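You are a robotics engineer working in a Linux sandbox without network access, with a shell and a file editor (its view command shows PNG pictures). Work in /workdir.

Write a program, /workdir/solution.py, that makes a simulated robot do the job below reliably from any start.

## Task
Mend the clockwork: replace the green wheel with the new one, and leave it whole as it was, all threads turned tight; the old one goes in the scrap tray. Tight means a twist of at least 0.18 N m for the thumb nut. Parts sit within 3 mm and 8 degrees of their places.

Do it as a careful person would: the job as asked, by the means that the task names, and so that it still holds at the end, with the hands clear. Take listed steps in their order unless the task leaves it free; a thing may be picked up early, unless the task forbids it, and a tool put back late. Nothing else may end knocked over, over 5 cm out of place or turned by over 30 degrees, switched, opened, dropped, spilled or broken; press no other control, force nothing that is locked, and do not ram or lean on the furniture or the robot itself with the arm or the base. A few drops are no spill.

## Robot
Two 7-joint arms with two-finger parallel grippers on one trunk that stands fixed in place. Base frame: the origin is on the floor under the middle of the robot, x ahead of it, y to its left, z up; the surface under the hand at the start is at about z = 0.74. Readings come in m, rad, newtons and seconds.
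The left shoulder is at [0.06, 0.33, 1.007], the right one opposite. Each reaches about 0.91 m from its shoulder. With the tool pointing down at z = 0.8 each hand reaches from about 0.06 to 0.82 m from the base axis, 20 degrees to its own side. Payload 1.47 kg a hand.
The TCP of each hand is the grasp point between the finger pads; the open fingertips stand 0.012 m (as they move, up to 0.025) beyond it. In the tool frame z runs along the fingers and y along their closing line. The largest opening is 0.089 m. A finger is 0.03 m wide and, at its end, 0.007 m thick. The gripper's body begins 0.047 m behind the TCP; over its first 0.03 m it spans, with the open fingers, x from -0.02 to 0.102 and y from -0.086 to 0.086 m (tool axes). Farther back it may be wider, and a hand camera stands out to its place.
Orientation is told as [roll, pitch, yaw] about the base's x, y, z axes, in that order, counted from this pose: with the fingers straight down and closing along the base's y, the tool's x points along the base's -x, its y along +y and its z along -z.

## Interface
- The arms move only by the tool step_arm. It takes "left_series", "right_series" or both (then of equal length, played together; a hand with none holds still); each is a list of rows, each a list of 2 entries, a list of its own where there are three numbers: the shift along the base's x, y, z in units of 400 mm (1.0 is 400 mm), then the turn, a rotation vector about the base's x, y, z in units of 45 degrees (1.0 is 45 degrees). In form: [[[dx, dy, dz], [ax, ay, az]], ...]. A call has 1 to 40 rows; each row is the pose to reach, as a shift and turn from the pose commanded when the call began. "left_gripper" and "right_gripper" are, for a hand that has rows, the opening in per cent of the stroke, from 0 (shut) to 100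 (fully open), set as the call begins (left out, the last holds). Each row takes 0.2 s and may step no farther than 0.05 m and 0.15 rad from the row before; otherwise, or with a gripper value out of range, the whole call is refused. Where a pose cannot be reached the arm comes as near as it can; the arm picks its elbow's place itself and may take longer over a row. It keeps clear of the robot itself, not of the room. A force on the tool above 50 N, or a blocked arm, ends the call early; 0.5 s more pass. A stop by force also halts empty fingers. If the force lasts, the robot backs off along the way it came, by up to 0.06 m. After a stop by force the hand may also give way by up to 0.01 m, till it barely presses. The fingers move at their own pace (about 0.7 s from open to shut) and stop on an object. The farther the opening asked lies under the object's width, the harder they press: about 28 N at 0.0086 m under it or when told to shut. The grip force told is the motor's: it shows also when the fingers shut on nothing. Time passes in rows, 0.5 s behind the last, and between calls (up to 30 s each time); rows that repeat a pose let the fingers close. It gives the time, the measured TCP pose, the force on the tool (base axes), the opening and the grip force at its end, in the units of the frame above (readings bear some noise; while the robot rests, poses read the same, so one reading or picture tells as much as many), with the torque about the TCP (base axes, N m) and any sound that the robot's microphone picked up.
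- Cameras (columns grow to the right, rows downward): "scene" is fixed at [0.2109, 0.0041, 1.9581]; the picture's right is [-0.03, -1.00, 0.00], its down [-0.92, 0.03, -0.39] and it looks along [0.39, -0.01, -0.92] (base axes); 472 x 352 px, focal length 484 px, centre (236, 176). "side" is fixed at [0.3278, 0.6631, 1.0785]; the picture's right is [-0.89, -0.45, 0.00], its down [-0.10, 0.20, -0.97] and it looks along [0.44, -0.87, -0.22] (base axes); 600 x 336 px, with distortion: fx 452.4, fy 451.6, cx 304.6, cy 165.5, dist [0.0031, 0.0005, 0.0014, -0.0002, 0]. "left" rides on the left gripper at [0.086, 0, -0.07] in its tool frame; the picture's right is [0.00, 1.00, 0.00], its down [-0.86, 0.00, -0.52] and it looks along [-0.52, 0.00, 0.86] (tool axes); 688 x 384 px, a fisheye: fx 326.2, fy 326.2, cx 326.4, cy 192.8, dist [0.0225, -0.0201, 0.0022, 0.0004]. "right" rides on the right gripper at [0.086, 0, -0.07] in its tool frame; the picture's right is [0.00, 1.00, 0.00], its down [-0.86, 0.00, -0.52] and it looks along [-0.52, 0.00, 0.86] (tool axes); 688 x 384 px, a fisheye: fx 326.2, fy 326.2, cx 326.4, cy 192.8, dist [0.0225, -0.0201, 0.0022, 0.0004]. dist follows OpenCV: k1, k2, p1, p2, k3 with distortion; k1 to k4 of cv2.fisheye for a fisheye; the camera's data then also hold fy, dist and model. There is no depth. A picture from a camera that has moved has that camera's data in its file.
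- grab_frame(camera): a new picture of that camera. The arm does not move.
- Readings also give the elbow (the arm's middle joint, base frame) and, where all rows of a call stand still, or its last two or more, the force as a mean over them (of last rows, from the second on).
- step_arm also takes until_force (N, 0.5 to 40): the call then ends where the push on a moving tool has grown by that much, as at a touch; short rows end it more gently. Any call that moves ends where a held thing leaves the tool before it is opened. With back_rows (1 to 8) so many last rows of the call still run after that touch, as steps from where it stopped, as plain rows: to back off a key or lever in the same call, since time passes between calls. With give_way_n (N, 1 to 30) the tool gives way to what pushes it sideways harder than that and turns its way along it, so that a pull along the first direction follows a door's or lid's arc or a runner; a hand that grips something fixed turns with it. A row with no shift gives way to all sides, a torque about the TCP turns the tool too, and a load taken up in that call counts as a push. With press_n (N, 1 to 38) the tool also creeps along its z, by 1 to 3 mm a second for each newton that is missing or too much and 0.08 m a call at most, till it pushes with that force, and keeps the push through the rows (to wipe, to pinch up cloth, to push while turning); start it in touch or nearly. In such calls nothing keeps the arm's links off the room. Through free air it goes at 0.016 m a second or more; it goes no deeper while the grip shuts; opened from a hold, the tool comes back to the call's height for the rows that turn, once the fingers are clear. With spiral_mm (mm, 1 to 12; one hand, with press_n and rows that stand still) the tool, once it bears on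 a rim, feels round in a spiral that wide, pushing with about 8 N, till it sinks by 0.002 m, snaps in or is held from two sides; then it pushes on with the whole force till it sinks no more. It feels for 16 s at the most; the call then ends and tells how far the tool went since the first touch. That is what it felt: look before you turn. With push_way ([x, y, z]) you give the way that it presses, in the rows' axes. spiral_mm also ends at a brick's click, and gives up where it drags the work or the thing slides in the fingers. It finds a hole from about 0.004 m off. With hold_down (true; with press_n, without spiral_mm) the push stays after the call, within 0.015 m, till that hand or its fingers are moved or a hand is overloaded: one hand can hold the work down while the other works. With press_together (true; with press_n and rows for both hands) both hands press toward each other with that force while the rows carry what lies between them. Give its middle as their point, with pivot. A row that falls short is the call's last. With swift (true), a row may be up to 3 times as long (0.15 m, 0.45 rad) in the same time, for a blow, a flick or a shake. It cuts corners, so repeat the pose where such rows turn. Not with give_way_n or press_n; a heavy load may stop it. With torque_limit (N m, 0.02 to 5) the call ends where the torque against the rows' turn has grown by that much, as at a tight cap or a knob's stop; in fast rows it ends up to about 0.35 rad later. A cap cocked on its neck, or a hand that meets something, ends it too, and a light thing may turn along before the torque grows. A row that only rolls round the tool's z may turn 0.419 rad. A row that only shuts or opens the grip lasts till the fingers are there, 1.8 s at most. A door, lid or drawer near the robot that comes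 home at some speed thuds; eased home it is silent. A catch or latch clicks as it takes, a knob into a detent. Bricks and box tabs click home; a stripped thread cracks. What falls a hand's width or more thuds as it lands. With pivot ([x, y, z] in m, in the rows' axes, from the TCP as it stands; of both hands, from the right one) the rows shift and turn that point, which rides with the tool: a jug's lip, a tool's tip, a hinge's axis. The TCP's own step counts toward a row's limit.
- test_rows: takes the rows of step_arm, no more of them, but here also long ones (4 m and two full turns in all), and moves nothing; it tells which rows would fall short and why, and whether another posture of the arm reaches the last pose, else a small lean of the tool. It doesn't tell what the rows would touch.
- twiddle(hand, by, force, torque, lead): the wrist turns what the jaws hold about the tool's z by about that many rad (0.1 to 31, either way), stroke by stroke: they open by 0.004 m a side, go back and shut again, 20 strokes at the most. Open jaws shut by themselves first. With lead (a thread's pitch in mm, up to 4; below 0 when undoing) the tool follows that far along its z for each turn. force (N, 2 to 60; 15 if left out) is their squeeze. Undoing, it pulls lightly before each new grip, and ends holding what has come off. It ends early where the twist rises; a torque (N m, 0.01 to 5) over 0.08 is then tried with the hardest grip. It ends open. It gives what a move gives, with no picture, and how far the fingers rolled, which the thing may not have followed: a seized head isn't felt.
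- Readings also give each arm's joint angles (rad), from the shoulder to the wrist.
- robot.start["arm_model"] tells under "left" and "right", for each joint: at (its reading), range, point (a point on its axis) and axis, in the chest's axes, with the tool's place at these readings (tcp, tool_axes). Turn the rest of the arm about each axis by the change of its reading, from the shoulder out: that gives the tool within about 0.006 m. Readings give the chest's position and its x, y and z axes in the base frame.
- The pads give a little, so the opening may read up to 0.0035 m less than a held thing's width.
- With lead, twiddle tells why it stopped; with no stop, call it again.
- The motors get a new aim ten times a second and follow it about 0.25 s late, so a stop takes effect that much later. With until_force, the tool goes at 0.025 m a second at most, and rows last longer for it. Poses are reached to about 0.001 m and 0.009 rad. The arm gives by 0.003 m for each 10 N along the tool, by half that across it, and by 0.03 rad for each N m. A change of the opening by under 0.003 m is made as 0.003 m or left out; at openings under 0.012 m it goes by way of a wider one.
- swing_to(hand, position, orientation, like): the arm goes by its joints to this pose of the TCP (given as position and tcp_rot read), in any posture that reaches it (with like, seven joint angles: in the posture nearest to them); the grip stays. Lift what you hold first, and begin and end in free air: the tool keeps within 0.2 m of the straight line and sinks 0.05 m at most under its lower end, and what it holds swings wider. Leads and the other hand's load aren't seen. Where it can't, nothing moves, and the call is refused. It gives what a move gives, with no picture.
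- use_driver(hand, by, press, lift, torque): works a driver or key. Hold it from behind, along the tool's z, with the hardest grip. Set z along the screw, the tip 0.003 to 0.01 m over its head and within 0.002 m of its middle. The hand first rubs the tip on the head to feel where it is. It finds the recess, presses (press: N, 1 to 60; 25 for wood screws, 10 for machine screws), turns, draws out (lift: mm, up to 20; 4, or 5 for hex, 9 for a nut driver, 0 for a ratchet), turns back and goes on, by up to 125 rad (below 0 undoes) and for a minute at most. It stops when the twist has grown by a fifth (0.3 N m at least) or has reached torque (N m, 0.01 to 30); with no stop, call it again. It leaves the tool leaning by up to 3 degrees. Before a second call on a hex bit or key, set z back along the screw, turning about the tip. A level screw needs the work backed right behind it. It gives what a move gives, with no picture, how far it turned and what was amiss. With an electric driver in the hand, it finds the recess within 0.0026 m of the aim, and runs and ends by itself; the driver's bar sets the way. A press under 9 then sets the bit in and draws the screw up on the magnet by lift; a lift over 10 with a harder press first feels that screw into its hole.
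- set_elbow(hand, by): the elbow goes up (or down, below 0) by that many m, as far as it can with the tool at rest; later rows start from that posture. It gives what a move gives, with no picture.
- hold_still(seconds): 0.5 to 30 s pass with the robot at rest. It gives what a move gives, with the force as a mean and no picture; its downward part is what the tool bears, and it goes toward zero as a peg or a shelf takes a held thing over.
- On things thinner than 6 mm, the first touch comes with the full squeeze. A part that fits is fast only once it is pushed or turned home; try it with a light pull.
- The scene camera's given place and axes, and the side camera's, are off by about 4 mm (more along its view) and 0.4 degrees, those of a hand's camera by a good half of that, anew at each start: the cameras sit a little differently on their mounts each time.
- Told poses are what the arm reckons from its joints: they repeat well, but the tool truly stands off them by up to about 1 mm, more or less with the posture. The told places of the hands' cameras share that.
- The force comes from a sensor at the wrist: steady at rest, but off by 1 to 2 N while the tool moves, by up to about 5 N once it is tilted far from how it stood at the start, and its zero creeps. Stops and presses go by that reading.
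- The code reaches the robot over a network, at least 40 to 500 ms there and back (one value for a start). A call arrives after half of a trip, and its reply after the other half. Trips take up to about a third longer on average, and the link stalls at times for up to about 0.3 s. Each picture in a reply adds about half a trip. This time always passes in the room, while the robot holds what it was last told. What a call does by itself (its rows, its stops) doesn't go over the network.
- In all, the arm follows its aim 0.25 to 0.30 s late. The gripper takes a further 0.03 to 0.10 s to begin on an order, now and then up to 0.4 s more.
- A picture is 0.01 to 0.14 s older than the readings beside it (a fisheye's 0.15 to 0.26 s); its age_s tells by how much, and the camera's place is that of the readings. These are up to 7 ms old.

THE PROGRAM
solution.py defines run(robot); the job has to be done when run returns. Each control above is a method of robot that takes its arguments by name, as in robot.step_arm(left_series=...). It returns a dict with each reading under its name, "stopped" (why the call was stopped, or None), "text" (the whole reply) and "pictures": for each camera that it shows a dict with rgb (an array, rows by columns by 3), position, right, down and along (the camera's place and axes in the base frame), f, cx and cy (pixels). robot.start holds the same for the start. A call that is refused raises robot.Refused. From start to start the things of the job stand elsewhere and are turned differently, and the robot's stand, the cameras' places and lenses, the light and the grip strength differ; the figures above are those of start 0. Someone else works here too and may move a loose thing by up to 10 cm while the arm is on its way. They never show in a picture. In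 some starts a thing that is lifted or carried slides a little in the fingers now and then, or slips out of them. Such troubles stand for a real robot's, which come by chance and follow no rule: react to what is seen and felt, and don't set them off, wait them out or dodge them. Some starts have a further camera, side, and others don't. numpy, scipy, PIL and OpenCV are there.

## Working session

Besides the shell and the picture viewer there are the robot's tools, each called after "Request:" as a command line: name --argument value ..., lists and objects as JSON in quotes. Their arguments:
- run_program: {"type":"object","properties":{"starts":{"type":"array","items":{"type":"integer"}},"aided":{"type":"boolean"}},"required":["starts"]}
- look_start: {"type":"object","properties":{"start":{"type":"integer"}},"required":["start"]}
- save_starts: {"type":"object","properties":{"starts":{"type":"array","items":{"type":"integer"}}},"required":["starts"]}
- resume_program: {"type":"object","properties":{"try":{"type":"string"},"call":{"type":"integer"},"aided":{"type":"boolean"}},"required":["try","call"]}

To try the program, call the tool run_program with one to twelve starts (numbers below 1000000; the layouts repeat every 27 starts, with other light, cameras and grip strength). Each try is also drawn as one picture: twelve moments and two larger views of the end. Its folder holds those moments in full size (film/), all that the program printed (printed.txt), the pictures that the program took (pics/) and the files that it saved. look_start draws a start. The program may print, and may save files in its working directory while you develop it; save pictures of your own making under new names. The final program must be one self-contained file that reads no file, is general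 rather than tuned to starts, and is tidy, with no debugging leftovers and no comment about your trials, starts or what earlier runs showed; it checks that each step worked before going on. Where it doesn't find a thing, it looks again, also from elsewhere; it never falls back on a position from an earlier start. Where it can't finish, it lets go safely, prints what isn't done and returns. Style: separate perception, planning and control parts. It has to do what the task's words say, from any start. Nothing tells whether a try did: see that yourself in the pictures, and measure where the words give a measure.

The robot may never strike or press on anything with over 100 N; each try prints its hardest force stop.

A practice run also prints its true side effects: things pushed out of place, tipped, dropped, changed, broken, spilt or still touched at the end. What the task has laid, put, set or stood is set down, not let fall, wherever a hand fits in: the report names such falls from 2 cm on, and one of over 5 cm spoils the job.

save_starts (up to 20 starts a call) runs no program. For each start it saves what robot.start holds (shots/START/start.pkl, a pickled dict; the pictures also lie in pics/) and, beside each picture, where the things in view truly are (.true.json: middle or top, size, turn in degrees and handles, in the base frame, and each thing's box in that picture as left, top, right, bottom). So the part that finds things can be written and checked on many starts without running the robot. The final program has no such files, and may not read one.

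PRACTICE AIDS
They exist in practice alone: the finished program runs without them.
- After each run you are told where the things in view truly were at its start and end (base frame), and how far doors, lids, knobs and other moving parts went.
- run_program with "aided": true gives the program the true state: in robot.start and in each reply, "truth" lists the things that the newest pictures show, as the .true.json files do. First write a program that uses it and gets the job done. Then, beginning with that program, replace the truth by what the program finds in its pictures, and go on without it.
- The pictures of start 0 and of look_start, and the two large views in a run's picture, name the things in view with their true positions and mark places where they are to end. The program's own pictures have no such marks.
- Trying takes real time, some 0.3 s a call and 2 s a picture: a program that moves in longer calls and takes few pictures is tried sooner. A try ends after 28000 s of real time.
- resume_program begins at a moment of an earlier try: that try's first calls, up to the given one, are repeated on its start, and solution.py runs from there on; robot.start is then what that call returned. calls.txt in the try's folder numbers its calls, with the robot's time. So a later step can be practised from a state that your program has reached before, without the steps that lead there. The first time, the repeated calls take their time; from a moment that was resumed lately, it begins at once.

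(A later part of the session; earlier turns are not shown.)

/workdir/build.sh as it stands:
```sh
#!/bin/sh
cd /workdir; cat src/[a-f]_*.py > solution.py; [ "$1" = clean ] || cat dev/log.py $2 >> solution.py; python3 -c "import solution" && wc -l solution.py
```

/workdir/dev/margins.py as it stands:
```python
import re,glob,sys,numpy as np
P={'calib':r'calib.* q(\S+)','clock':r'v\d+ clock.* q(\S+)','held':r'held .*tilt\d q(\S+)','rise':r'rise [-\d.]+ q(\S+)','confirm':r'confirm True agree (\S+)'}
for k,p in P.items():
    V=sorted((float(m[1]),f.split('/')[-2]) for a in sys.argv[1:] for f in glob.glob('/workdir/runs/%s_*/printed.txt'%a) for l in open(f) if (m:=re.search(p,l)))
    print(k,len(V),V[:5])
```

```bash
cd /workdir && ./build.sh && cat dev/log.py && cat rep.sh && ls runs
```

```text
1935 solution.py


# ---- development logging
import pickle as _pk, time as _time
np.set_printoptions(precision=2, suppress=True, linewidth=200)
class _D: truth=[]; views=[]; job=None; depth=0; n=0; calls=0; aim=Pose(); err=(0,0)
def _t(): return _D.job.link.readings.get('t',0)
def _log(*a): print('%6.1f #%d'%(_t(),_D.calls),*a)
_pic=Link.picture
def _picture(self,camera):
    r=self.robot.grab_frame(camera=camera); _D.truth=r.get('truth') or []; _D.n+=1; _D.calls+=1
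    return r['pictures'][camera]
Link.picture=_picture
_call=Link.call
def _call2(self,control,**a):
    _D.calls+=1; s=_call(self,control,**a)
    ex={k:v for k,v in self.readings.items() if 'sound' in k or 'heard' in k or 'microphone' in k}
    if ex: _log('   SOUND',ex)
    if s and 'as much as was asked' not in s and 'torque grew' not in s: _log('   stop:',control,s[:160])
    return s
Link.call=_call2
_look=Hand.look
_P=lambda p:p and (p.at,p.axes)
def _look2(self):
    v=_look(self); j=_D.job
    _D.views.append(dict(n=_D.n,t=_t(),side=self.side,at=v.hand.at,axes=v.hand.axes,opening=v.opening,mount=self.mount,wood=self.wood,truth=_D.truth,load=self.hold and self.hold.part.name,held=self.hold and _P(self.hold.pose),clock=_P(self.clock),tray=_P(j.tray),parts=[(p.name,_P(p.pose),p.seated,p.lost,p.standing) for p in j.parts]))
    _pk.dump(_D.views,open('views.pkl','wb')); return v
Hand.look=_look2
_N={'left thumb nut':'thumb nut','right thumb nut':'thumb nut','bridge':'clock bridge'}
def _true(name,at):
    ts=[t for t in _D.truth if t['name']==_N.get(name,name)]
    if not ts: return ''
    t=min(ts,key=lambda t:gap(t['centre'],at)); return 'T%s y%d tilt%d'%(t['centre'],t['yaw'],t['tilt'])
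def _wrap(owner,name,fn):
    f=getattr(owner,name) if owner else globals()[name]
    def g(*a,**k):
        t0=_time.process_time(); r=f(*a,**k); _D.dt=_time.process_time()-t0; fn(r,*a,**k); return r
    setattr(owner,name,g) if owner else globals().__setitem__(name,g)
_rv=lambda p:Rotation.from_matrix(p.axes).as_rotvec()*1e3
_mid=lambda sh,p:p.outward((0,0,-sh.height/2)) if sh.round else p.outward((-0.019,0,-0.009))
_lean=lambda h:'p%d r%d y%d'%(np.degrees(np.arctan2(h.axes[2,0],h.axes[2,2])),np.degrees(np.arcsin(h.axes[2,1])),np.degrees(h.yaw))
_mc=Workplace.measure_clock
def _mc2(j,h,*a):
    _D.best=0; r=_mc(j,h,*a); _log('  calib',r,h.clock and h.clock.at*1e3,'%.4f q%.2f'%(h.clock.yaw if r else 0,_D.best),h.mount*1e3); return r
Workplace.measure_clock=_mc2
_wrap(None,'fit_clock',lambda r,v,g:_log('  v%d clock'%_D.n,(r.pose.at-g.at)*1e3,'%.1f q%.2f'%(1e3*wrap(r.pose.yaw-g.yaw),r.support)))
def _held(v,j,h):
    o=h.hold; d=o.gripped.inverse()@o.pose; p=h.pose@o.pose
    _log('  v%d held'%_D.n,o.pose.at*1e3,'d',d.at*1e3,_rv(d),'tilt%d q%.2f'%(np.degrees(p.tilt),_D.fit.support),_mid(o.part.shape,p)*1e3,_true(o.part.name,p.at))
_wrap(Workplace,'check_load',_held)
def _found(r,views,scene,shape,seat,centre,mis,hints=()):
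    n=[p.name for p in _D.job.parts if p.shape is shape][0]
    _log('  v%d find'%_D.n,n,'round',centre[:2]*1e3,'score %.2f'%r.score,r.pose and _mid(shape,r.pose)*1e3,r.pose and 'tilt%d'%np.degrees(r.pose.tilt),_true(n,r.pose.at if r.pose else centre),'%.0fs'%_D.dt)
_wrap(None,'find_part',_found)
_wrap(Workplace,'locate',lambda r,j,p:_log('  located',p.name,'seated' if p.seated else 'standing' if p.standing else 'fallen'))
def _still(r,v,scene,shape,seen,exp):
    n=[p.name for p in _D.job.parts if p.shape is shape][0]
    _log('  v%d confirm'%_D.n,r,'agree %.2f share %.2f'%Sight(v,scene).tally(shape,seen),(seen.at-exp.at)*1e3,_true(n,exp.at))
_wrap(None,'still_there',_still)
_wrap(None,'find_tray',lambda r,*a:_log('  v%d tray'%_D.n,r and r.at*1e3,_true('scrap tray',(0,0))))
def _resc(r,reach,part,scene):
    c,g=r
    if g is None: return _log('  plan',int(reach.sign),'none %.0fs'%_D.dt)
    held=g.hand.inverse()@part.pose; rc,up=plan_righting(part.shape,held,g)
    _log('  plan',int(reach.sign),'cost %.2f w%.0f room%.0f'%(c,g.width*1e3,g.room*1e3),_lean(g.hand),'after %d'%np.degrees(np.arccos(min(up@held.axes[:,2],1))),'mid',(held.outward(part.shape.middle)+finger_length(g.width)*UP)*1e3,'%.0fs'%_D.dt)
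_wrap(None,'plan_rescue',_resc)
_fe=fit_edges
def _fe2(*a):
    r=_D.fit=_fe(*a); _D.best=max(getattr(_D,'best',0),r.support); return r
fit_edges=_fe2
_rp=rise_on_pin
def rise_on_pin(*a):
    _D.best=0; r=_rp(*a); _log('  v%d rise'%_D.n,r and '%.2f'%(r*1e3),'q%.2f'%_D.best); return r
_wrap(None,'plan_parking',lambda r,hold,near,clock,reaches,cl,sc:r and _log('  spot',r.at*1e3,_lean(r),'part tilt %d'%np.degrees((r@hold.pose).tilt),'clutter %.3f'%cl.within(hold.part.shape.radius+0.018)((r@hold.pose).outward(hold.part.shape.outline)).max(),'%.0fs'%_D.dt))
def _settle(r,h,t): _D.err=(h.pose.at-t.at)*1e3,_rv(Pose((0,0,0),h.pose.axes@t.axes.T)); _D.aim=t
_wrap(Hand,'settle',_settle)
_fl=Hand.feel
def _feel(h,shift,force,stride=0.004):
    to=h.pose.at+shift; r=_fl(h,shift,force,stride)
    if r or stride<0.002: _log('  feel',h.side[0],'to %.1f got %.1f'%(to[2]*1e3,h.pose.at[2]*1e3),r,'xy err',(h.pose.at-_D.aim.at)[:2]*1e3 if gap(h.pose.at,_D.aim.at)<0.005 else '','F',h.read('wrist_force'),'M',h.read('moment'))
    return r
Hand.feel=_feel
_wrap(Job,'unscrew',lambda r,j,h,p,ri:_log('  off at',h.pose.at*1e3))
_wrap(Hand,'close_on',lambda r,h,p,*a:_log('  grip',h.side,p.name,h.pose.at*1e3,'op',h.read('opening'),'gf',h.read('gripper_force'),'F',h.read('wrist_force'),'j',h.read('joint angles') if h.pose.tilt>0.1 else ''))
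_tt=Hand.twist_tight
def _tt2(h,q):
    z=h.pose.at[2]; r=_tt(h,q); _log('  twist',r,'z %.1f'%(z*1e3),h.link.readings['text'][:0],{k:v for k,v in h.link.readings.items() if 'torque' in k or 'twist' in k or 'roll' in k or 'stroke' in k}); return r
Hand.twist_tight=_tt2
_att=Job.attempt
def _att2(j,label,step,*args):
    _D.job=j
    if not label.startswith(('clear','empty')): _log('==',label)
    return _att(j,label,step,*args)
Job.attempt=_att2
_run=run
def run(robot):
    _run(robot)
    print(' '*2500+'.')
#!/bin/sh
for d in /workdir/runs/$1_start${2:-*}; do echo "--- $d"; grep -E "INJECT|Could not|Not done|mended|located|find .* round|plan |stop: step_arm.*force|spot.*p-?[1-9]|confirm False|Error" $d/printed.txt | grep -v "slipped\." | sed 's/left thumb nut round/nut round/; s/ \+/ /g' | cut -c1-170; done
003_start0
004_start0
005_start0
006_start0
007_start0
008_start0
009_start1
009_start17
009_start2
009_start3
009_start5
009_start8
010_start0
011_start0
012_start0
012_start1
012_start17
012_start8
013_start10
013_start11
013_start12
013_start13
013_start14
013_start15
013_start16
013_start4
013_start6
013_start7
013_start8
013_start9
014_start16
015_start16
016_start18
016_start19
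016_start2
016_start20
016_start21
016_start22
016_start23
016_start24
016_start25
016_start26
016_start3
016_start5
017_start15
017_start4
017_start8
017_start9
018_start15
018_start16
018_start17
018_start4
018_start8
018_start9
019_start0
019_start1
019_start18
019_start19
019_start2
019_start21
019_start23
019_start26
019_start3
019_start5
019_start6
019_start7
020_start0
020_start10
020_start11
020_start12
020_start13
020_start14
020_start20
020_start5
021_start1000
021_start1001
021_start1002
021_start1003
021_start1004
021_start1005
021_start1006
021_start1007
021_start1008
021_start1009
021_start1010
021_start999
025_start1007
025_start1009
025_start18
025_start19
025_start2027
025_start2046
025_start2048
025_start2055
```

```bash
cd /workdir && cat src/a_head.py src/e_control.py
```

```text
"""Mend the clockwork: swap the green wheel for the new one and screw the clock together again.

Parts of this file: geometry, the things' shapes, perception, planning, control, the job.
"""
import copy
from dataclasses import dataclass, field
from functools import cached_property, reduce
from itertools import islice, product

import cv2
import numpy as np
from scipy.ndimage import gaussian_filter1d
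from scipy.spatial.transform import Rotation

TABLE = 0.74
UP = np.array([0.0, 0.0, 1.0])


# ======================================================================== geometry

def unit(v):
    v = np.asarray(v, float)
    return v / np.maximum(np.linalg.norm(v, axis=-1, keepdims=True), 1e-12)


def turn(rotvec):
    return Rotation.from_rotvec(rotvec).as_matrix()


def wrap(angle):
    return (angle + np.pi) % (2 * np.pi) - np.pi


def gap(a, b):
    """Level distance between two places."""
    return np.linalg.norm(np.asarray(a)[..., :2] - np.asarray(b)[..., :2], axis=-1)


def ramp(x, low, high):
    return np.clip((x - low) / (high - low), 0, 1)


def lattice(*ticks):
    """All points with these values along x, y and z."""
    return np.stack(np.meshgrid(*ticks, indexing="ij"), -1).reshape(-1, len(ticks))


def turns_in_degrees(rolls, pitches, yaws):
    return Rotation.from_euler("xyz", lattice(rolls, pitches, yaws), degrees=True).as_matrix()


def directions(count):
    """Unit vectors spread evenly over the sphere."""
    z = 1 - (2 * np.arange(count) + 1) / count
    angle = np.arange(count) * np.pi * (3 - np.sqrt(5))
    return np.c_[np.sqrt(1 - z ** 2) * np.cos(angle), np.sqrt(1 - z ** 2) * np.sin(angle), z]


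def angle_between(axes, other):
    return Rotation.from_matrix(axes @ other.T).magnitude()


def leaning(axis):
    """The shortest turn that takes the upright to that axis."""
    return turn(unit(np.cross(UP, axis) + (1e-9, 0, 0)) * np.arccos(np.clip(axis[2], -1, 1)))


class Pose:
    """A place and a turn. Every frame here has its z up when the thing stands upright."""

    def __init__(self, at=(0, 0, 0), axes=np.eye(3)):
        self.at = np.array(at, float)
        self.axes = np.array(axes, float)

    @staticmethod
    def level(at, yaw=0.0):
        return Pose(at, turn(yaw * UP))

    def __matmul__(self, other):
        return Pose(self.outward(other.at), self.axes @ other.axes)

    def inverse(self):
        return Pose(-self.at @ self.axes, self.axes.T)

    def outward(self, points):
        return np.asarray(points) @ self.axes.T + self.at

    def inward(self, points):
        return (np.asarray(points) - self.at) @ self.axes

    def nudged(self, change):
        """Shifted along and turned about its own axes."""
        return self @ Pose(change[:3], turn(change[3:6]))

    def shifted(self, by):
        return Pose(self.at + by, self.axes)

    def at_height(self, z):
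        return Pose([*self.at[:2], z], self.axes)

    def upright(self):
        return Pose.level(self.at, self.yaw)

    @property
    def yaw(self):
        return np.arctan2(self.axes[1, 0] - self.axes[0, 1], self.axes[0, 0] + self.axes[1, 1])

    @property
    def tilt(self):
        return np.arccos(np.clip(self.axes[2, 2], -1, 1))


def behind_box(eye, points, low, high):
    """Which points an axis-aligned box hides from the eye."""
    ray = points - eye
    ray = np.where(np.abs(ray) < 1e-9, 1e-9, ray)
    a, b = (np.array(low) - eye) / ray, (np.array(high) - eye) / ray
    enter, leave = np.minimum(a, b).max(-1), np.maximum(a, b).min(-1)
    return (enter < leave) & (enter < 0.995) & (leave > 0)


def finger_length(opening):
    """How far the fingertips stand below the TCP."""
    return np.interp(opening, [0, 0.011, 0.027, 0.04, 0.053, 0.089], [0.024, 0.0247, 0.0249, 0.024, 0.022, 0.012])


# ======================================================================== control

class Mishap(Exception):
    """A step did not go as planned; it may be tried again."""


class Link:
    """The robot, with its latest readings."""

    def __init__(self, robot):
        self.robot = robot
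        self.readings = robot.start

    def call(self, control, **arguments):
        """Runs a control and gives the reason why it stopped early, if it did."""
        try:
            self.readings = getattr(self.robot, control)(**arguments)
        except self.robot.Refused as refusal:
            raise Mishap(f"{control} was refused: {refusal}") from refusal
        return self.readings["stopped"]

    def picture(self, camera):
        return self.robot.grab_frame(camera=camera)["pictures"][camera]


class Hand:
    """One arm with its gripper and camera. The hand's frame has z up the fingers and y along their closing line.

    mount, wood, clock: how its camera sits, how the table looks to it, and where it finds the clock.
    """
    STROKE, SHUT, ROLL_LIMIT = 0.089, 0.002, 2.72
    EASY_POSTURE = [0.8, -0.25, -0.35, 2.1, -0.08, 1.3, -2.4]

    def __init__(self, link, side):
        self.link, self.side = link, side
        self.reach = Reach(link.readings["arm_model"][side], np.array(link.readings["chest position"]))
        self.sign = self.reach.sign
        self.rest_pose = Pose.level((0.36, self.sign * 0.36, TABLE + 0.28), self.sign * 0.6)
        self.mount, self.wood, self.clock = np.zeros(6), None, None
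        self.hold = None

    def read(self, name):
        return self.link.readings[f"{self.side}_{name}"]

    @property
    def pose(self):
        return Pose(self.read("position"), Rotation.from_euler("xyz", self.read("tcp_rot")).as_matrix())

    def look(self):
        return View(self.link.picture(self.side), self.pose, self.read("opening"), self.wood).mounted(self.mount)

    # ---------------------------------------------------------------- moving

    def glide(self, shift=(0, 0, 0), rotvec=(0, 0, 0), stride=0.04, sweep=0.14, rest=0, opening=None, **options):
        """A straight shift and turn from the commanded pose, slow with a load. Gives the reason why it stopped early, if it did."""
        if self.hold is not None:
            stride, sweep = min(stride, 0.008), min(sweep, 0.12)
        count = int(np.clip(np.ceil(max(np.linalg.norm(shift) / stride, np.linalg.norm(rotvec) / sweep)), 1, 40 - rest))
        whole = np.array([np.divide(shift, 0.4), np.divide(rotvec, np.pi / 4)])
        options[f"{self.side}_series"] = [(whole * min(k / count, 1)).tolist() for k in range(1, count + rest + 1)]
        if opening is not None:
            options[f"{self.side}_gripper"] = min(100 * opening / self.STROKE, 100)
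        stopped = self.link.call("step_arm", **options)
        if self.hold is not None:
            self.hold.part.last_held_at = self.pose.at
            if abs(self.read("opening") - self.hold.width) > 0.003:
                self.note_slip()
        return stopped

    def way_to(self, target):
        """The shift and the turn from the measured pose to that one."""
        here = self.pose
        return target.at - here.at, Rotation.from_matrix(target.axes @ here.axes.T).as_rotvec()

    def roll(self, angle, rise=0.0, **options):
        """Turns the hand about the upright, counter-clockwise seen from above."""
        return self.glide(rise * UP, angle * UP, sweep=0.4 if self.pose.tilt < 0.03 else 0.14, **options)

    def room_to_roll(self, way):
        """How far the wrist can still roll that way (1 or -1), as a signed angle."""
        return way * self.ROLL_LIMIT - self.sign * self.read("joint angles")[6]

    def swing_toward(self, yaw):
        """The roll that brings the hand to a yaw without passing the end of the wrist's range."""
        joint = self.read("joint angles")[6]
        now = joint + 2.95 + wrap(self.sign * self.pose.yaw - joint - 2.95)
        return self.sign * ((self.sign * yaw + 0.3) % (2 * np.pi) - 0.3 - now)

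    def move(self, target, **options):
        """Goes straight to a pose through free air."""
        angle = self.swing_toward(target.yaw)
        stopped = self.roll(angle) if abs(angle) > 1.2 else None
        stopped = stopped or self.glide(*self.way_to(target), **options)
        shift, rotvec = self.way_to(target)
        if stopped or np.linalg.norm(shift) > 0.01 or np.linalg.norm(rotvec) > 0.15:
            raise Mishap(f"the {self.side} hand did not get to its goal ({stopped or 'out of reach'})")

    def carrying_height(self, *attitudes):
        """The lowest height of the TCP at which the gripper and its load pass over the clock, upright or in these attitudes."""
        points = Grasp(Pose(-0.005 * UP), min(self.read("opening"), 0.04), 0.025).corners()
        if self.hold is not None:
            points = np.vstack([Grasp(Pose(), self.hold.width).corners(), self.hold.points()])
        return CARRY_HEIGHT - min((points @ axes[2]).min() for axes in (np.eye(3), *attitudes))

    def travel(self, target, **options):
        """Goes up, across with the hand upright and above everything on the table, and down to a pose."""
        here = self.pose
        if gap(here.at, target.at) > 0.015 or angle_between(here.axes, target.axes) > 0.2:
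            z = self.carrying_height(here.axes, target.axes)
            start, end = here.at_height(max(z, here.at[2])), target.at_height(max(z, target.at[2]))
            for post, is_needed in ((start, here.at[2] < z - 0.002), (start.upright(), here.tilt > 0.1),
                                    (end.upright(), target.tilt > 0.1), (end, target.at[2] < z - 0.002)):
                if is_needed:
                    self.move(self.reach.drawn_in(post), stride=0.025 if post is start else 0.04)
        self.move(target, stride=0.03, rest=2, **options)

    def settle(self, target):
        """Corrects the last fraction of a millimetre."""
        for gain in (1.0, 0.8, 0.7, 0.6):
            shift, rotvec = self.way_to(target)
            if np.linalg.norm(shift[:2]) < 0.0003 and abs(shift[2]) < 0.0007 and np.linalg.norm(rotvec) < 0.004:
                return
            self.glide(gain * shift, gain * rotvec, stride=0.01)

    def feel(self, shift, force, stride=0.004):
        """A shift that ends at a touch of that force; says whether it met something."""
        return bool(self.glide(shift, stride=stride, until_force=force))

    def feel_to(self, z, force, stride=0.004):
        return self.feel((z - self.pose.at[2]) * UP, force, stride)

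    def withdraw(self):
        """Backs the empty hand out along its fingers."""
        if self.pose.at[2] < CARRY_HEIGHT + 0.03:
            self.feel(self.reach.drawn_in(backed_off(self.pose)).at - self.pose.at, 8)

    def retire(self):
        if np.linalg.norm(self.pose.at - self.rest_pose.at) > 0.02:
            self.travel(self.rest_pose)

    def unwind(self):
        """Brings the arm to its resting place in an easy posture."""
        try:
            self.link.call("swing_to", hand=self.side, position=self.rest_pose.at.tolist(),
                           orientation=[0.0, 0.0, float(self.rest_pose.yaw)], like=self.EASY_POSTURE)
        except Mishap:
            self.retire()

    # ---------------------------------------------------------------- gripping

    def holds(self, width):
        return max(width - 0.005, self.SHUT) < self.read("opening") < width + 0.003

    def note_slip(self):
        """The opening has changed: the load has turned in the fingers or left them."""
        hold = self.hold
        hold.part.pose, hold.width, hold.regular = self.pose.upright(), self.read("opening"), False
        if hold.width < self.SHUT:
            self.hold = None
        raise Mishap(f"the {hold.part.name} slipped")

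    def open_for(self, width):
        self.hold = None
        self.glide(opening=width + 2 * FINGER_ROOM)

    def shut_on(self, part, width):
        self.glide(opening=0)
        if not self.holds(width):
            self.glide(opening=max(self.read("opening"), width) + FINGER_ROOM)
            raise Mishap(f"the fingers did not close on the {part.name}")

    def close_on(self, part, grasp, regular=True):
        """Comes in along the fingers round a part and grips it. Gives the hold."""
        goal, way = grasp.hand, grasp.hand.axes[:, 2]
        self.settle(goal.shifted(way * goal.inward(self.pose.at)[2]))
        if not self.feel(-way * goal.inward(self.pose.at)[2], 4):
            self.settle(goal)
        shift, rotvec = self.way_to(goal)
        if np.linalg.norm(shift) > 0.0025 or np.linalg.norm(rotvec) > 0.1:
            raise Mishap(f"the fingers did not get round the {part.name}")
        self.shut_on(part, grasp.width)
        gripped = goal.inverse() @ (facing(part.shape, part.pose, goal.yaw) if regular else part.pose)
        return Hold(part, self.read("opening"), gripped, gripped, regular)

    def let_go(self):
        """Lowers whatever is between the fingers until it touches, and opens."""
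        self.hold = None
        if self.read("gripper_force") > 5 and self.read("opening") > self.SHUT:
            self.feel_to(TABLE, 2)
            self.glide(opening=self.read("opening") + FINGER_ROOM)

    def twist_tight(self, torque):
        """Turns a nut on with the hardest grip; says whether the twist reached the torque. Ends open."""
        stopped = self.link.call("twiddle", hand=self.side, by=9.0, force=60, torque=torque, lead=1000 * Nut.pitch)
        return "rose to the torque" in (stopped or "")
```

Request:
run_program --starts '[1010,1009,1006,1000,1001,1004,1007]' --aided true

```text
start 1010: the program ran to its end; ended at 974 s after 510 calls; force stops 0; side effects: none; picture: runs/026_start1010/film.png
truly, at the start (base frame, m): spring barrel middle [0.605, 0.093, 0.786], turned -90.0 degrees; new wheel middle [0.502, 0.131, 0.76], turned 134.0 degrees; steel wheel middle [0.605, 0.021, 0.786], turned -90.0 degrees; clock bridge middle [0.605, 0.055, 0.817], turned -90.0 degrees; thumb nut middle [0.605, 0.136, 0.82], turned -90.0 degrees; thumb nut middle [0.605, -0.026, 0.82], turned -90.0 degrees; green wheel middle [0.605, 0.055, 0.786], turned -90.0 degrees; scrap tray inside top [0.66, -0.17, 0.744], turned -90.0 degrees; scrap tray middle [0.66, -0.17, 0.751], turned -90.0 degrees; wheel stand middle [0.62, 0.265, 0.756], turned -90.0 degrees; clock frame middle [0.635, 0.055, 0.782], turned -90.0 degrees; yellow plug middle [0.469, 0.472, 0.747], turned 180.0 degrees; blue plug middle [0.524, 0.467, 0.747], turned 180.0 degrees; green plug middle [0.419, 0.517, 0.747], turned 180.0 degrees
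truly, at the end (base frame, m): spring barrel middle [0.605, 0.093, 0.786], turned -90.0 degrees; new wheel middle [0.606, 0.055, 0.786], turned 134.0 degrees; steel wheel middle [0.605, 0.021, 0.786], turned -85.0 degrees; clock bridge middle [0.606, 0.055, 0.817], turned -90.0 degrees; thumb nut middle [0.605, 0.136, 0.82], turned -4.0 degrees; thumb nut middle [0.605, -0.026, 0.82], turned 67.0 degrees; green wheel middle [0.661, -0.173, 0.764], turned -92.0 degrees; scrap tray inside top [0.66, -0.17, 0.744], turned -90.0 degrees; yellow plug middle [0.469, 0.472, 0.747], turned 180.0 degrees; green plug middle [0.419, 0.517, 0.747], turned 180.0 degrees; blue plug middle [0.524, 0.467, 0.747], turned 180.0 degrees; red plug middle [0.574, 0.527, 0.747], turned 180.0 degrees; wheel stand middle [0.62, 0.265, 0.756], turned -90.0 degrees; scrap tray middle [0.66, -0.17, 0.751], turned -90.0 degrees
                                                                                                                                                                                                                                                                                                                                                                                                                                                                                                                                                                                                                                                                                                                                                                                                                                                                                                                                                                                                                                                                                                                                                                                                                                                                                                                                                                                                                                                                                                                                          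                                                                                                                                                                                                                                                                                                                                                                                                                                                                                                                                                                                                                                                                                                                                                                                                                                                                                                                                                                                                                                                        .

start 1009: the program ran to its end; ended at 924 s after 510 calls; force stops 0; side effects: none; picture: runs/026_start1009/film.png
truly, at the start (base frame, m): spring barrel middle [0.655, 0.093, 0.786], turned -90.0 degrees; new wheel middle [0.53, 0.266, 0.76], turned -63.0 degrees; steel wheel middle [0.655, 0.021, 0.786], turned -90.0 degrees; clock bridge middle [0.655, 0.055, 0.817], turned -90.0 degrees; thumb nut middle [0.655, 0.136, 0.82], turned -90.0 degrees; thumb nut middle [0.655, -0.026, 0.82], turned -90.0 degrees; green wheel middle [0.655, 0.055, 0.786], turned -90.0 degrees; scrap tray inside top [0.71, -0.17, 0.744], turned -90.0 degrees; wheel stand middle [0.606, 0.262, 0.756], turned -127.0 degrees; clock frame middle [0.685, 0.055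, 0.782], turned -90.0 degrees; yellow plug middle [0.519, 0.472, 0.747], turned 180.0 degrees; scrap tray middle [0.71, -0.17, 0.751], turned -90.0 degrees; blue plug middle [0.574, 0.467, 0.747], turned 180.0 degrees; green plug middle [0.469, 0.517, 0.747], turned 180.0 degrees
truly, at the end (base frame, m): spring barrel middle [0.655, 0.093, 0.786], turned -90.0 degrees; new wheel middle [0.655, 0.055, 0.786], turned -66.0 degrees; steel wheel middle [0.655, 0.021, 0.786], turned -98.0 degrees; clock bridge middle [0.655, 0.055, 0.817], turned -90.0 degrees; thumb nut middle [0.655, 0.136, 0.82], turned 51.0 degrees; thumb nut middle [0.655, -0.026, 0.82], turned 92.0 degrees; green wheel middle [0.71, -0.172, 0.764], turned -90.0 degrees; scrap tray inside top [0.71, -0.17, 0.744], turned -90.0 degrees; blue plug middle [0.574, 0.467, 0.747], turned 180.0 degrees; wheel stand middle [0.606, 0.262, 0.756], turned -127.0 degrees; red plug middle [0.624, 0.527, 0.747], turned 180.0 degrees
                                                                                                                                                                                                                                                                                                                                                                                                                                                                                                                                                                                                                                                                                                                                                                                                                                                                                                                                                                                                                                                                                                                                                                                                                                                                                                                                                                                                                                            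                                                                                                                                                                                                                                                                                                                                                                                                                                                                                                                                                                                                                                                                                                                                                                                                                                                                                                                                                                                                                                                                                                                                                      .

start 1006: the program ran to its end; ended at 1313 s after 727 calls; force stops 0; side effects: none; picture: runs/026_start1006/film.png
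truly, at the start (base frame, m): spring barrel middle [0.605, 0.193, 0.786], turned -90.0 degrees; new wheel middle [0.7, 0.308, 0.76], turned -171.0 degrees; steel wheel middle [0.605, 0.121, 0.786], turned -90.0 degrees; clock bridge middle [0.605, 0.155, 0.817], turned -90.0 degrees; thumb nut middle [0.605, 0.236, 0.82], turned -90.0 degrees; thumb nut middle [0.605, 0.074, 0.82], turned -90.0 degrees; green wheel middle [0.605, 0.155, 0.786], turned -90.0 degrees; scrap tray inside top [0.66, -0.07, 0.744], turned -90.0 degrees; clock frame middle [0.635, 0.155, 0.782], turned -90.0 degrees; wheel stand middle [0.645, 0.367, 0.756], turned -99.0 degrees; scrap tray middle [0.66, -0.07, 0.751], turned -90.0 degrees
truly, at the end (base frame, m): spring barrel middle [0.605, 0.193, 0.786], turned -89.0 degrees; new wheel middle [0.605, 0.155, 0.786], turned -169.0 degrees; steel wheel middle [0.604, 0.121, 0.786], turned -95.0 degrees; clock bridge middle [0.605, 0.155, 0.817], turned -90.0 degrees; thumb nut middle [0.604, 0.236, 0.82], turned -39.0 degrees; thumb nut middle [0.604, 0.074, 0.82], turned 41.0 degrees; green wheel middle [0.662, -0.072, 0.764], turned -88.0 degrees; scrap tray inside top [0.66, -0.07, 0.744], turned -90.0 degrees; yellow plug middle [0.469, 0.572, 0.747], turned -180.0 degrees; blue plug middle [0.524, 0.567, 0.747], turned -180.0 degrees; wheel stand middle [0.645, 0.367, 0.756], turned -99.0 degrees; clock frame middle [0.634, 0.155, 0.782], turned -90.0 degrees; red plug middle [0.574, 0.627, 0.747], turned -180.0 degrees
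                                                                                                                                                                                                                                                                                                                                                                                                                                                                                                                                                                                                                                                                                                                                                                                                                                                                                                                                                                                                                                                                                                                                                                                                                                                                                                                                                                                                                                                                                                                                                                                                                                                                                                                                                                                                                                                                                                                                                                                                                                                                                                                                                                                                                                                                                                                                                                                                                                                                                                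                                                                                                  .

start 1000: the program ran to its end; ended at 960 s after 516 calls; force stops 0; side effects: none; picture: runs/026_start1000/film.png
truly, at the start (base frame, m): spring barrel middle [0.655, 0.093, 0.786], turned -90.0 degrees; new wheel middle [0.668, 0.347, 0.76], turned -36.0 degrees; steel wheel middle [0.655, 0.021, 0.786], turned -90.0 degrees; clock bridge middle [0.655, 0.055, 0.817], turned -90.0 degrees; thumb nut middle [0.655, 0.136, 0.82], turned -90.0 degrees; thumb nut middle [0.655, -0.026, 0.82], turned -90.0 degrees; green wheel middle [0.655, 0.055, 0.786], turned -90.0 degrees; scrap tray inside top [0.71, -0.17, 0.744], turned -90.0 degrees; wheel stand middle [0.67, 0.265, 0.756], turned -90.0 degrees; clock frame middle [0.685, 0.055, 0.782], turned -90.0 degrees; yellow plug middle [0.519, 0.472, 0.747], turned -180.0 degrees; blue plug middle [0.574, 0.467, 0.747], turned -180.0 degrees; scrap tray middle [0.71, -0.17, 0.751], turned -90.0 degrees; green plug middle [0.469, 0.517, 0.747], turned -180.0 degrees; red plug middle [0.624, 0.527, 0.747], turned -180.0 degrees
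truly, at the end (base frame, m): spring barrel middle [0.655, 0.093, 0.786], turned -90.0 degrees; new wheel middle [0.655, 0.055, 0.786], turned -35.0 degrees; steel wheel middle [0.655, 0.021, 0.786], turned -90.0 degrees; clock bridge middle [0.655, 0.055, 0.817], turned -90.0 degrees; thumb nut middle [0.655, 0.136, 0.82], turned 45.0 degrees; thumb nut middle [0.655, -0.026, 0.82], turned 89.0 degrees; green wheel middle [0.71, -0.174, 0.764], turned -90.0 degrees; scrap tray inside top [0.71, -0.17, 0.744], turned -90.0 degrees; green plug middle [0.469, 0.517, 0.747], turned -180.0 degrees; yellow plug middle [0.519, 0.472, 0.747], turned -180.0 degrees; blue plug middle [0.574, 0.467, 0.747], turned -180.0 degrees; red plug middle [0.624, 0.527, 0.747], turned -180.0 degrees; wheel stand middle [0.67, 0.265, 0.756], turned -90.0 degrees
                                                                                                                                                                                                                                                                                                                                                                                                                                                                                                                                                                                                                                                                                                                                                                                                                                                                                                                                                                                                                                                                                                                                                                                                                                                                                                                                                                                                                                                                                                                                                                                                     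                                                                                                                                                                                                                                                                                                                                                                                                                                                                                                                                                                                                                                                                                                                                                                                                                                                                                                                                                                                             .

start 1001: the program ran to its end; ended at 840 s after 471 calls; force stops 0; side effects: none; picture: runs/026_start1001/film.png
truly, at the start (base frame, m): spring barrel middle [0.605, 0.043, 0.786], turned -90.0 degrees; new wheel middle [0.604, 0.189, 0.772], turned -71.0 degrees; steel wheel middle [0.605, -0.029, 0.786], turned -90.0 degrees; clock bridge middle [0.605, 0.005, 0.817], turned -90.0 degrees; thumb nut middle [0.605, 0.086, 0.82], turned -90.0 degrees; thumb nut middle [0.605, -0.076, 0.82], turned -90.0 degrees; green wheel middle [0.605, 0.005, 0.786], turned -90.0 degrees; scrap tray inside top [0.66, -0.22, 0.744], turned -90.0 degrees; scrap tray middle [0.66, -0.22, 0.751], turned -90.0 degrees; wheel stand middle [0.608, 0.188, 0.756], turned -105.0 degrees; clock frame middle [0.635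, 0.005, 0.782], turned -90.0 degrees; yellow plug middle [0.469, 0.422, 0.747], turned -180.0 degrees; blue plug middle [0.524, 0.417, 0.747], turned -180.0 degrees; green plug middle [0.419, 0.467, 0.747], turned -180.0 degrees
truly, at the end (base frame, m): spring barrel middle [0.605, 0.043, 0.786], turned -90.0 degrees; new wheel middle [0.605, 0.005, 0.786], turned -69.0 degrees; steel wheel middle [0.605, -0.029, 0.786], turned -94.0 degrees; clock bridge middle [0.605, 0.004, 0.817], turned -90.0 degrees; thumb nut middle [0.605, 0.086, 0.82], turned 49.0 degrees; thumb nut middle [0.605, -0.076, 0.82], turned 86.0 degrees; green wheel middle [0.661, -0.224, 0.764], turned -91.0 degrees; scrap tray inside top [0.66, -0.22, 0.744], turned -90.0 degrees; green plug middle [0.419, 0.467, 0.747], turned -180.0 degrees; yellow plug middle [0.469, 0.422, 0.747], turned -180.0 degrees; blue plug middle [0.524, 0.417, 0.747], turned -180.0 degrees; red plug middle [0.574, 0.477, 0.747], turned -180.0 degrees; wheel stand middle [0.608, 0.188, 0.756], turned -105.0 degrees; scrap tray middle [0.66, -0.22, 0.751], turned -90.0 degrees
                                                                                                                                                                                                                                                                                                                                                                                                                                                                                                                                                                                                                                                                                                                                                                                                                                                                                                                                                                                                                                                                                                                                                                                                                                                                                             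                                                                                                                                                                                                                                                                                                                                                                                                                                                                                                                                                                                                                                                                                                                                                                                                                                                                                                                                                                                                                                                                                                                                                                                                                                                                                                     .

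start 1004: the program ran to its end; ended at 1126 s after 561 calls; force stops 0; side effects: none; picture: runs/026_start1004/film.png
truly, at the start (base frame, m): spring barrel middle [0.655, 0.093, 0.786], turned -90.0 degrees; new wheel middle [0.609, 0.212, 0.772], turned 90.0 degrees; steel wheel middle [0.655, 0.021, 0.786], turned -90.0 degrees; clock bridge middle [0.655, 0.055, 0.817], turned -90.0 degrees; thumb nut middle [0.655, 0.136, 0.82], turned -90.0 degrees; thumb nut middle [0.655, -0.026, 0.82], turned -90.0 degrees; green wheel middle [0.655, 0.055, 0.786], turned -90.0 degrees; scrap tray inside top [0.71, -0.17, 0.744], turned -90.0 degrees; wheel stand middle [0.638, 0.252, 0.756], turned -69.0 degrees; clock frame middle [0.685, 0.055, 0.782], turned -90.0 degrees; scrap tray middle [0.71, -0.17, 0.751], turned -90.0 degrees; yellow plug middle [0.519, 0.472, 0.747], turned 180.0 degrees; blue plug middle [0.574, 0.467, 0.747], turned 180.0 degrees
truly, at the end (base frame, m): spring barrel middle [0.655, 0.093, 0.786], turned -90.0 degrees; new wheel middle [0.655, 0.055, 0.786], turned 90.0 degrees; steel wheel middle [0.655, 0.021, 0.786], turned -95.0 degrees; clock bridge middle [0.656, 0.055, 0.817], turned -90.0 degrees; thumb nut middle [0.655, 0.136, 0.82], turned 57.0 degrees; thumb nut middle [0.655, -0.026, 0.82], turned 91.0 degrees; green wheel middle [0.71, -0.174, 0.764], turned -90.0 degrees; scrap tray inside top [0.71, -0.17, 0.744], turned -90.0 degrees; yellow plug middle [0.519, 0.472, 0.747], turned 180.0 degrees; blue plug middle [0.574, 0.467, 0.747], turned 180.0 degrees; wheel stand middle [0.638, 0.252, 0.756], turned -69.0 degrees; red plug middle [0.624, 0.527, 0.747], turned 180.0 degrees
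                                                                                                                                                                                                                                                                                                                                                                                                                                                                                                                                                                                                                                                                                                                                                                                                                                                                                                                                                                                                                                                                                                                                                                                                                                                                                                                                                                                                                                                                                                                                                                                                                                                                                                                                                                                                                                                                                                                                                                                                                                                                                                                                                                                                                                                                                                                                                                                                                                                                                                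                                                                                                  .

start 1007: the program ran to its end; ended at 1200 s after 648 calls; force stops 0; side effects: none; picture: runs/026_start1007/film.png
truly, at the start (base frame, m): spring barrel middle [0.705, 0.193, 0.786], turned -90.0 degrees; new wheel middle [0.605, 0.073, 0.76], turned -14.0 degrees; steel wheel middle [0.705, 0.121, 0.786], turned -90.0 degrees; clock bridge middle [0.705, 0.155, 0.817], turned -90.0 degrees; thumb nut middle [0.705, 0.236, 0.82], turned -90.0 degrees; thumb nut middle [0.705, 0.074, 0.82], turned -90.0 degrees; green wheel middle [0.705, 0.155, 0.786], turned -90.0 degrees; scrap tray inside top [0.76, -0.07, 0.744], turned -90.0 degrees; wheel stand middle [0.72, 0.365, 0.756], turned -90.0 degrees; yellow plug middle [0.569, 0.572, 0.747], turned -180.0 degrees; blue plug middle [0.624, 0.567, 0.747], turned -180.0 degrees; green plug middle [0.519, 0.617, 0.747], turned -180.0 degrees; clock frame middle [0.735, 0.155, 0.782], turned -90.0 degrees; red plug middle [0.674, 0.627, 0.747], turned -180.0 degrees
truly, at the end (base frame, m): spring barrel middle [0.705, 0.193, 0.786], turned -90.0 degrees; new wheel middle [0.705, 0.156, 0.786], turned -85.0 degrees; steel wheel middle [0.705, 0.121, 0.786], turned -91.0 degrees; clock bridge middle [0.705, 0.155, 0.817], turned -90.0 degrees; thumb nut middle [0.705, 0.236, 0.82], turned 116.0 degrees; thumb nut middle [0.705, 0.074, 0.82], turned 95.0 degrees; green wheel middle [0.751, -0.078, 0.764], turned -84.0 degrees; scrap tray inside top [0.76, -0.07, 0.744], turned -90.0 degrees; yellow plug middle [0.569, 0.572, 0.747], turned -180.0 degrees; green plug middle [0.519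, 0.617, 0.747], turned -180.0 degrees; blue plug middle [0.624, 0.567, 0.747], turned -180.0 degrees
                                                                                                                                                                                                                                                                                                                                                                                                                                                                                                                                                                                                                                                                                                                                                                                                                                                                                                                                                                                                                                                                                                                                                                                                                                                                                                                                                                                                                                                                                                                                                                                                                                                                                                                                                                                                                                                                                                                                                                                                                                                                                                                                                                                                                                                                                                                                                                                          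                                                                                                                                                                                                        .
```

```bash
cd /workdir && ./rep.sh 026; python3 dev/margins.py 026
```

```text
--- /workdir/runs/026_start1000
 69.8 #45 v16 find new wheel round [624.26 255.08] score 0.57 [666.93 346.91 761.13] tilt0 T[0.668, 0.347, 0.76] y-36 tilt0 4s
 89.5 #57 v20 find new wheel round [666.86 346.72] score 0.56 [666.86 347.04 761.36] tilt0 T[0.668, 0.347, 0.76] y-36 tilt0 1s
 89.5 #57 located new wheel standing
The clockwork is mended.
--- /workdir/runs/026_start1001
 63.0 #45 v16 find new wheel round [574.58 205.23] score 0.52 [605.02 189.32 772.76] tilt0 T[0.604, 0.189, 0.772] y-71 tilt0 4s
 63.0 #45 located new wheel standing
The clockwork is mended.
--- /workdir/runs/026_start1004
 79.2 #45 v16 find new wheel round [625.05 255.22] score 0.46 [609.61 212.91 773. ] tilt0 T[0.609, 0.212, 0.772] y90 tilt0 4s
 79.2 #45 located new wheel standing
Could not fit the bridge yet: the fingers did not close on the bridge.
 737.7 #382 v52 find bridge round [505.84 299.38] score 0.72 [444.9 346.72 749.53] tilt0 T[0.445, 0.347, 0.749] y-91 tilt0 10s
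 765.5 #394 v56 find bridge round [445.09 365.65] score 0.70 [445.18 346.96 749.23] tilt0 T[0.445, 0.347, 0.749] y-91 tilt0 0s
 765.5 #394 located bridge standing
The clockwork is mended.
--- /workdir/runs/026_start1006
 66.9 #45 v16 find new wheel round [575.52 355.2 ] score 0.49 [698.8 307.76 761.08] tilt0 T[0.7, 0.308, 0.76] y-171 tilt0 4s
 85.6 #57 v20 find new wheel round [698.78 307.68] score 0.57 [699.31 307.96 761.31] tilt0 T[0.7, 0.308, 0.76] y-171 tilt0 1s
 85.6 #57 located new wheel standing
 381.5 #213 v34 find bridge round [576.7 238.8] score 0.73 [521.83 212.61 748.66] tilt172 T[0.522, 0.213, 0.748] y-103 tilt173 6s
 401.7 #225 v38 find bridge round [526.28 232.12] score 0.72 [521.68 212.65 748.44] tilt172 T[0.522, 0.213, 0.748] y-103 tilt173 1s
 401.7 #225 located bridge fallen
 401.7 #225 plan 1 cost 3.50 w20 room6 p0 r0 y76 after 138 mid [49.79 -0. 1.92] 1s
 401.7 #225 plan -1 cost 3.48 w20 room6 p0 r0 y-103 after 138 mid [-49.79 0. 1.92] 1s
 436.4 #244 spot [416.66 188.1 775.5 ] p-9 r-40 y91 part tilt 135 clutter 0.031 0s
 475.5 #268 v45 find bridge round [439.03 234.29] score 0.75 [429.77 216.85 749.95] tilt99 T[0.43, 0.216, 0.749] y-79 tilt101 9s
 475.5 #268 located bridge fallen
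 475.5 #268 plan 1 cost 1.38 w22 room6 p0 r0 y-168 after 44 mid [14.46 0. 5.43] 0s
 475.5 #268 plan -1 cost 1.36 w22 room6 p0 r0 y-168 after 44 mid [14.46 0. 5.43] 0s
Could not stand the bridge up yet: the fingers did not get round the bridge.
 528.6 #294 v51 find bridge round [434.73 237.22] score 0.77 [453.99 126.96 749.75] tilt91 T[0.455, 0.127, 0.75] y-78 tilt90 8s
 551.8 #306 v55 find bridge round [458.96 147.39] score 0.74 [453.9 127.29 750.31] tilt93 T[0.455, 0.127, 0.75] y-78 tilt90 1s
 551.8 #306 located bridge fallen
 551.8 #306 plan 1 cost 1.12 w22 room6 p0 r0 y-168 after 38 mid [10.5 0. 5.15] 0s
 551.8 #306 plan -1 cost 1.11 w22 room6 p0 r0 y-168 after 38 mid [10.5 0. 5.15] 0s
 587.3 #326 spot [456.6 399.77 775.12] p-54 r0 y176 part tilt 33 clutter 0.031 0s
 635.0 #351 v62 find bridge round [470.08 399.89] score 0.67 [460.78 381.51 749.74] tilt0 T[0.461, 0.381, 0.749] y-94 tilt0 13s
 635.0 #351 located bridge standing
 936.5 #530 v85 confirm False agree 1.06 share 1.00 [-4.13 2.91 0.05] T[0.493, 0.234, 0.747] y6 tilt0
Could not fit the left thumb nut yet: the left thumb nut is not where it was.
 960.5 #547 v89 find nut round [496.41 231.55] score 0.89 [492.28 234.54 748.27] tilt1 T[0.493, 0.234, 0.747] y6 tilt0 2s
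 960.5 #547 located left thumb nut standing
The clockwork is mended.
--- /workdir/runs/026_start1007
 69.9 #45 v16 find new wheel round [675.64 355.55] score 0.30 [713.31 268.89 797.15] tilt70 T[0.605, 0.073, 0.76] y-14 tilt0 46s
 114.1 #57 v20 find new wheel round [713.05 249.58] score 0.27 [704.77 155.26 786.8 ] tilt2 T[0.605, 0.073, 0.76] y-14 tilt0 53s
 158.7 #69 v24 find new wheel round [575.16 185.84] score 0.51 [604.29 73.51 761.04] tilt0 T[0.605, 0.073, 0.76] y-14 tilt0 3s
 175.9 #81 v28 find new wheel round [604.42 73.74] score 0.61 [604.75 73.5 760.78] tilt0 T[0.605, 0.073, 0.76] y-14 tilt0 1s
 175.9 #81 located new wheel standing
 437.5 #213 v39 find nut round [605.5 -8.6] score 0.87 [609.86 -3.56 747.42] tilt1 T[0.609, -0.005, 0.747] y111 tilt0 2s
 437.5 #213 located right thumb nut standing
 641.5 #333 v57 confirm False agree 0.03 share 1.00 [-0.18 -0.65 -0. ] T[0.562, 0.111, 0.759] y-31 tilt48
Could not fit the new wheel yet: the new wheel is not where it was.
 666.3 #350 v61 find new wheel round [604.8 73.43] score 0.51 [562.43 111.38 759.48] tilt48 T[0.562, 0.111, 0.759] y-31 tilt48 4s
 683.7 #362 v65 find new wheel round [577.26 115.27] score 0.47 [562.17 111.24 759.25] tilt48 T[0.562, 0.111, 0.759] y-31 tilt48 1s
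 683.7 #362 located new wheel fallen
 683.7 #362 plan 1 cost 0.92 w51 room6 p0 r-14 y-151 after 0 mid [-12. -0. 8.] 4s
 683.7 #362 plan -1 cost 0.82 w51 room6 p0 r-14 y-151 after 0 mid [-12. -0. 8.] 2s
 724.6 #383 spot [518.11 31.25 766.94] p-47 r1 y148 part tilt 0 clutter 0.036 0s
 765.5 #408 v72 find new wheel round [535.37 20.93] score 0.58 [535.25 20.96 761.12] tilt0 T[0.536, 0.02, 0.76] y-87 tilt0 4s
 765.5 #408 located new wheel standing
The clockwork is mended.
--- /workdir/runs/026_start1009
 63.4 #45 v16 find new wheel round [625.76 255.06] score 0.55 [530.7 266.27 761.68] tilt0 T[0.53, 0.266, 0.76] y-63 tilt0 4s
 80.8 #57 v20 find new wheel round [530.9 266.18] score 0.54 [530.54 266.26 761.47] tilt0 T[0.53, 0.266, 0.76] y-63 tilt0 1s
 80.8 #57 located new wheel standing
The clockwork is mended.
--- /workdir/runs/026_start1010
 73.4 #45 v16 find new wheel round [575.77 254.21] score 0.48 [502.14 130.07 760.99] tilt1 T[0.502, 0.131, 0.76] y134 tilt0 4s
 93.7 #57 v20 find new wheel round [502.33 130.45] score 0.57 [502.42 130.12 761.43] tilt0 T[0.502, 0.131, 0.76] y134 tilt0 1s
 93.7 #57 located new wheel standing
The clockwork is mended.
calib 14 [(0.91, '026_start1006'), (0.92, '026_start1004'), (0.93, '026_start1000'), (0.93, '026_start1010'), (0.94, '026_start1007')]
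clock 126 [(0.87, '026_start1006'), (0.87, '026_start1006'), (0.88, '026_start1006'), (0.89, '026_start1000'), (0.9, '026_start1001')]
held 95 [(0.19, '026_start1010'), (0.62, '026_start1004'), (0.67, '026_start1010'), (0.69, '026_start1009'), (0.7, '026_start1006')]
rise 70 [(0.61, '026_start1001'), (0.62, '026_start1010'), (0.76, '026_start1004'), (0.77, '026_start1000'), (0.77, '026_start1007')]
confirm 76 [(0.49, '026_start1010'), (0.5, '026_start1010'), (0.52, '026_start1004'), (0.52, '026_start1007'), (0.52, '026_start1007')]
```

```bash
cd /workdir && grep -n -B8 -A8 "q0.19" runs/026_start1010/printed.txt | cut -c1-200; echo ------; grep -n -E "slipped|SOUND" runs/026_*/printed.txt | cut -c1-220; echo; sed -n '/take off the bridge/,/located bridge/p' runs/026_start1006/printed.txt | head -40 | cut -c1-220
```

```text
20- 229.0 #119   v24 confirm True agree 1.07 share 1.00 [0.52 0.76 0.07] T[0.506, 0.221, 0.747] y11 tilt0
21- 229.0 #119 == take off the right thumb nut
22- 242.9 #126   v26 clock [ 0.11 -0.05 -0.4 ] 0.5 q1.00
23- 242.9 #126   v26 rise 0.93 q0.78
24- 256.4 #136   grip right right thumb nut [605.4 -26.8 841. ] op 0.026 gf 28.0 F [-3.3, -0.5, 1.3] j 
25- 337.4 #170   feel r to 851.5 got 852.0 False xy err [0.93 0.05] F [0.1, -0.1, 0.6] M [-0.06, 0.05, 0.0]
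26- 337.4 #170   off at [606.7 -26.2 852. ]
27- 338.6 #171   spot [495.07 -20.59 768.08] p0 r0 y-45 part tilt 0 clutter 0.017 0s
28: 343.8 #174   v27 held [  0.     0.   -13.08] d [0. 0. 0.] [0. 0. 0.] tilt0 q0.19 [495.53 -20.03 842.22] T[0.494, -0.019, 0.837] y122 tilt0
29- 350.7 #177   feel r to 758.1 got 773.1 True xy err  F [0.6, 0.6, 0.1] M [-0.07, 0.07, 0.0]
30- 355.6 #181   v28 confirm True agree 1.04 share 1.00 [-0.84  1.01  0.03] T[0.494, -0.019, 0.747] y121 tilt0
31- 355.6 #181 == take off the bridge
32- 369.6 #188   v30 clock [ 0.22 -0.27  0.16] 1.5 q0.96
33- 369.6 #188   v30 rise 0.72 q0.91
34- 378.9 #194   grip left bridge [605.3  72.4 840. ] op 0.0149 gf 28.1 F [-0.3, 0.3, -0.1] j 
35- 380.9 #195   spot [ 454.65 -151.48  771.75] p0 r0 y90 part tilt 0 clutter 0.032 0s
36- 390.1 #198   v31 held [  0.34  -0.17 -13.89] d [ 0.34 -0.17 -0.14] [-0.26 -1.32 -0.98] tilt0 q0.84 [ 454.7  -169.6   844.11] T[0.455, -0.169, 0.844] y-90 tilt1
------
runs/026_start1006/printed.txt:37:Could not take off the bridge yet: the bridge slipped.
runs/026_start1007/printed.txt:31: 412.4 #196    SOUND {'heard': 'thud'}
runs/026_start1007/printed.txt:33:Could not take off the right thumb nut yet: the right thumb nut slipped.

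 334.5 #178 == take off the bridge
 342.7 #184   v30 clock [-0.17 -0.05  0.01] 1.1 q0.99
 342.7 #184   v30 rise 1.04 q0.90
 355.1 #194   grip left bridge [605.2 174.2 840. ] op 0.0148 gf 28.1 F [-1.4, 0.8, 2.3] j 
 357.0 #195   spot [515.06 381.86 771.75] p0 r0 y59 part tilt 0 clutter 0.032 0s
 360.4 #197    stop: step_arm stopped in row 10 (left hand): the held thing left the tool; the commanded pose is now the measured one
Could not take off the bridge yet: the bridge slipped.
 368.9 #202 == find the bridge
 381.5 #213   v34 find bridge round [576.7 238.8] score 0.73 [521.83 212.61 748.66] tilt172 T[0.522, 0.213, 0.748] y-103 tilt173 6s
 401.7 #225   v38 find bridge round [526.28 232.12] score 0.72 [521.68 212.65 748.44] tilt172 T[0.522, 0.213, 0.748] y-103 tilt173 1s
 401.7 #225   located bridge fallen
```

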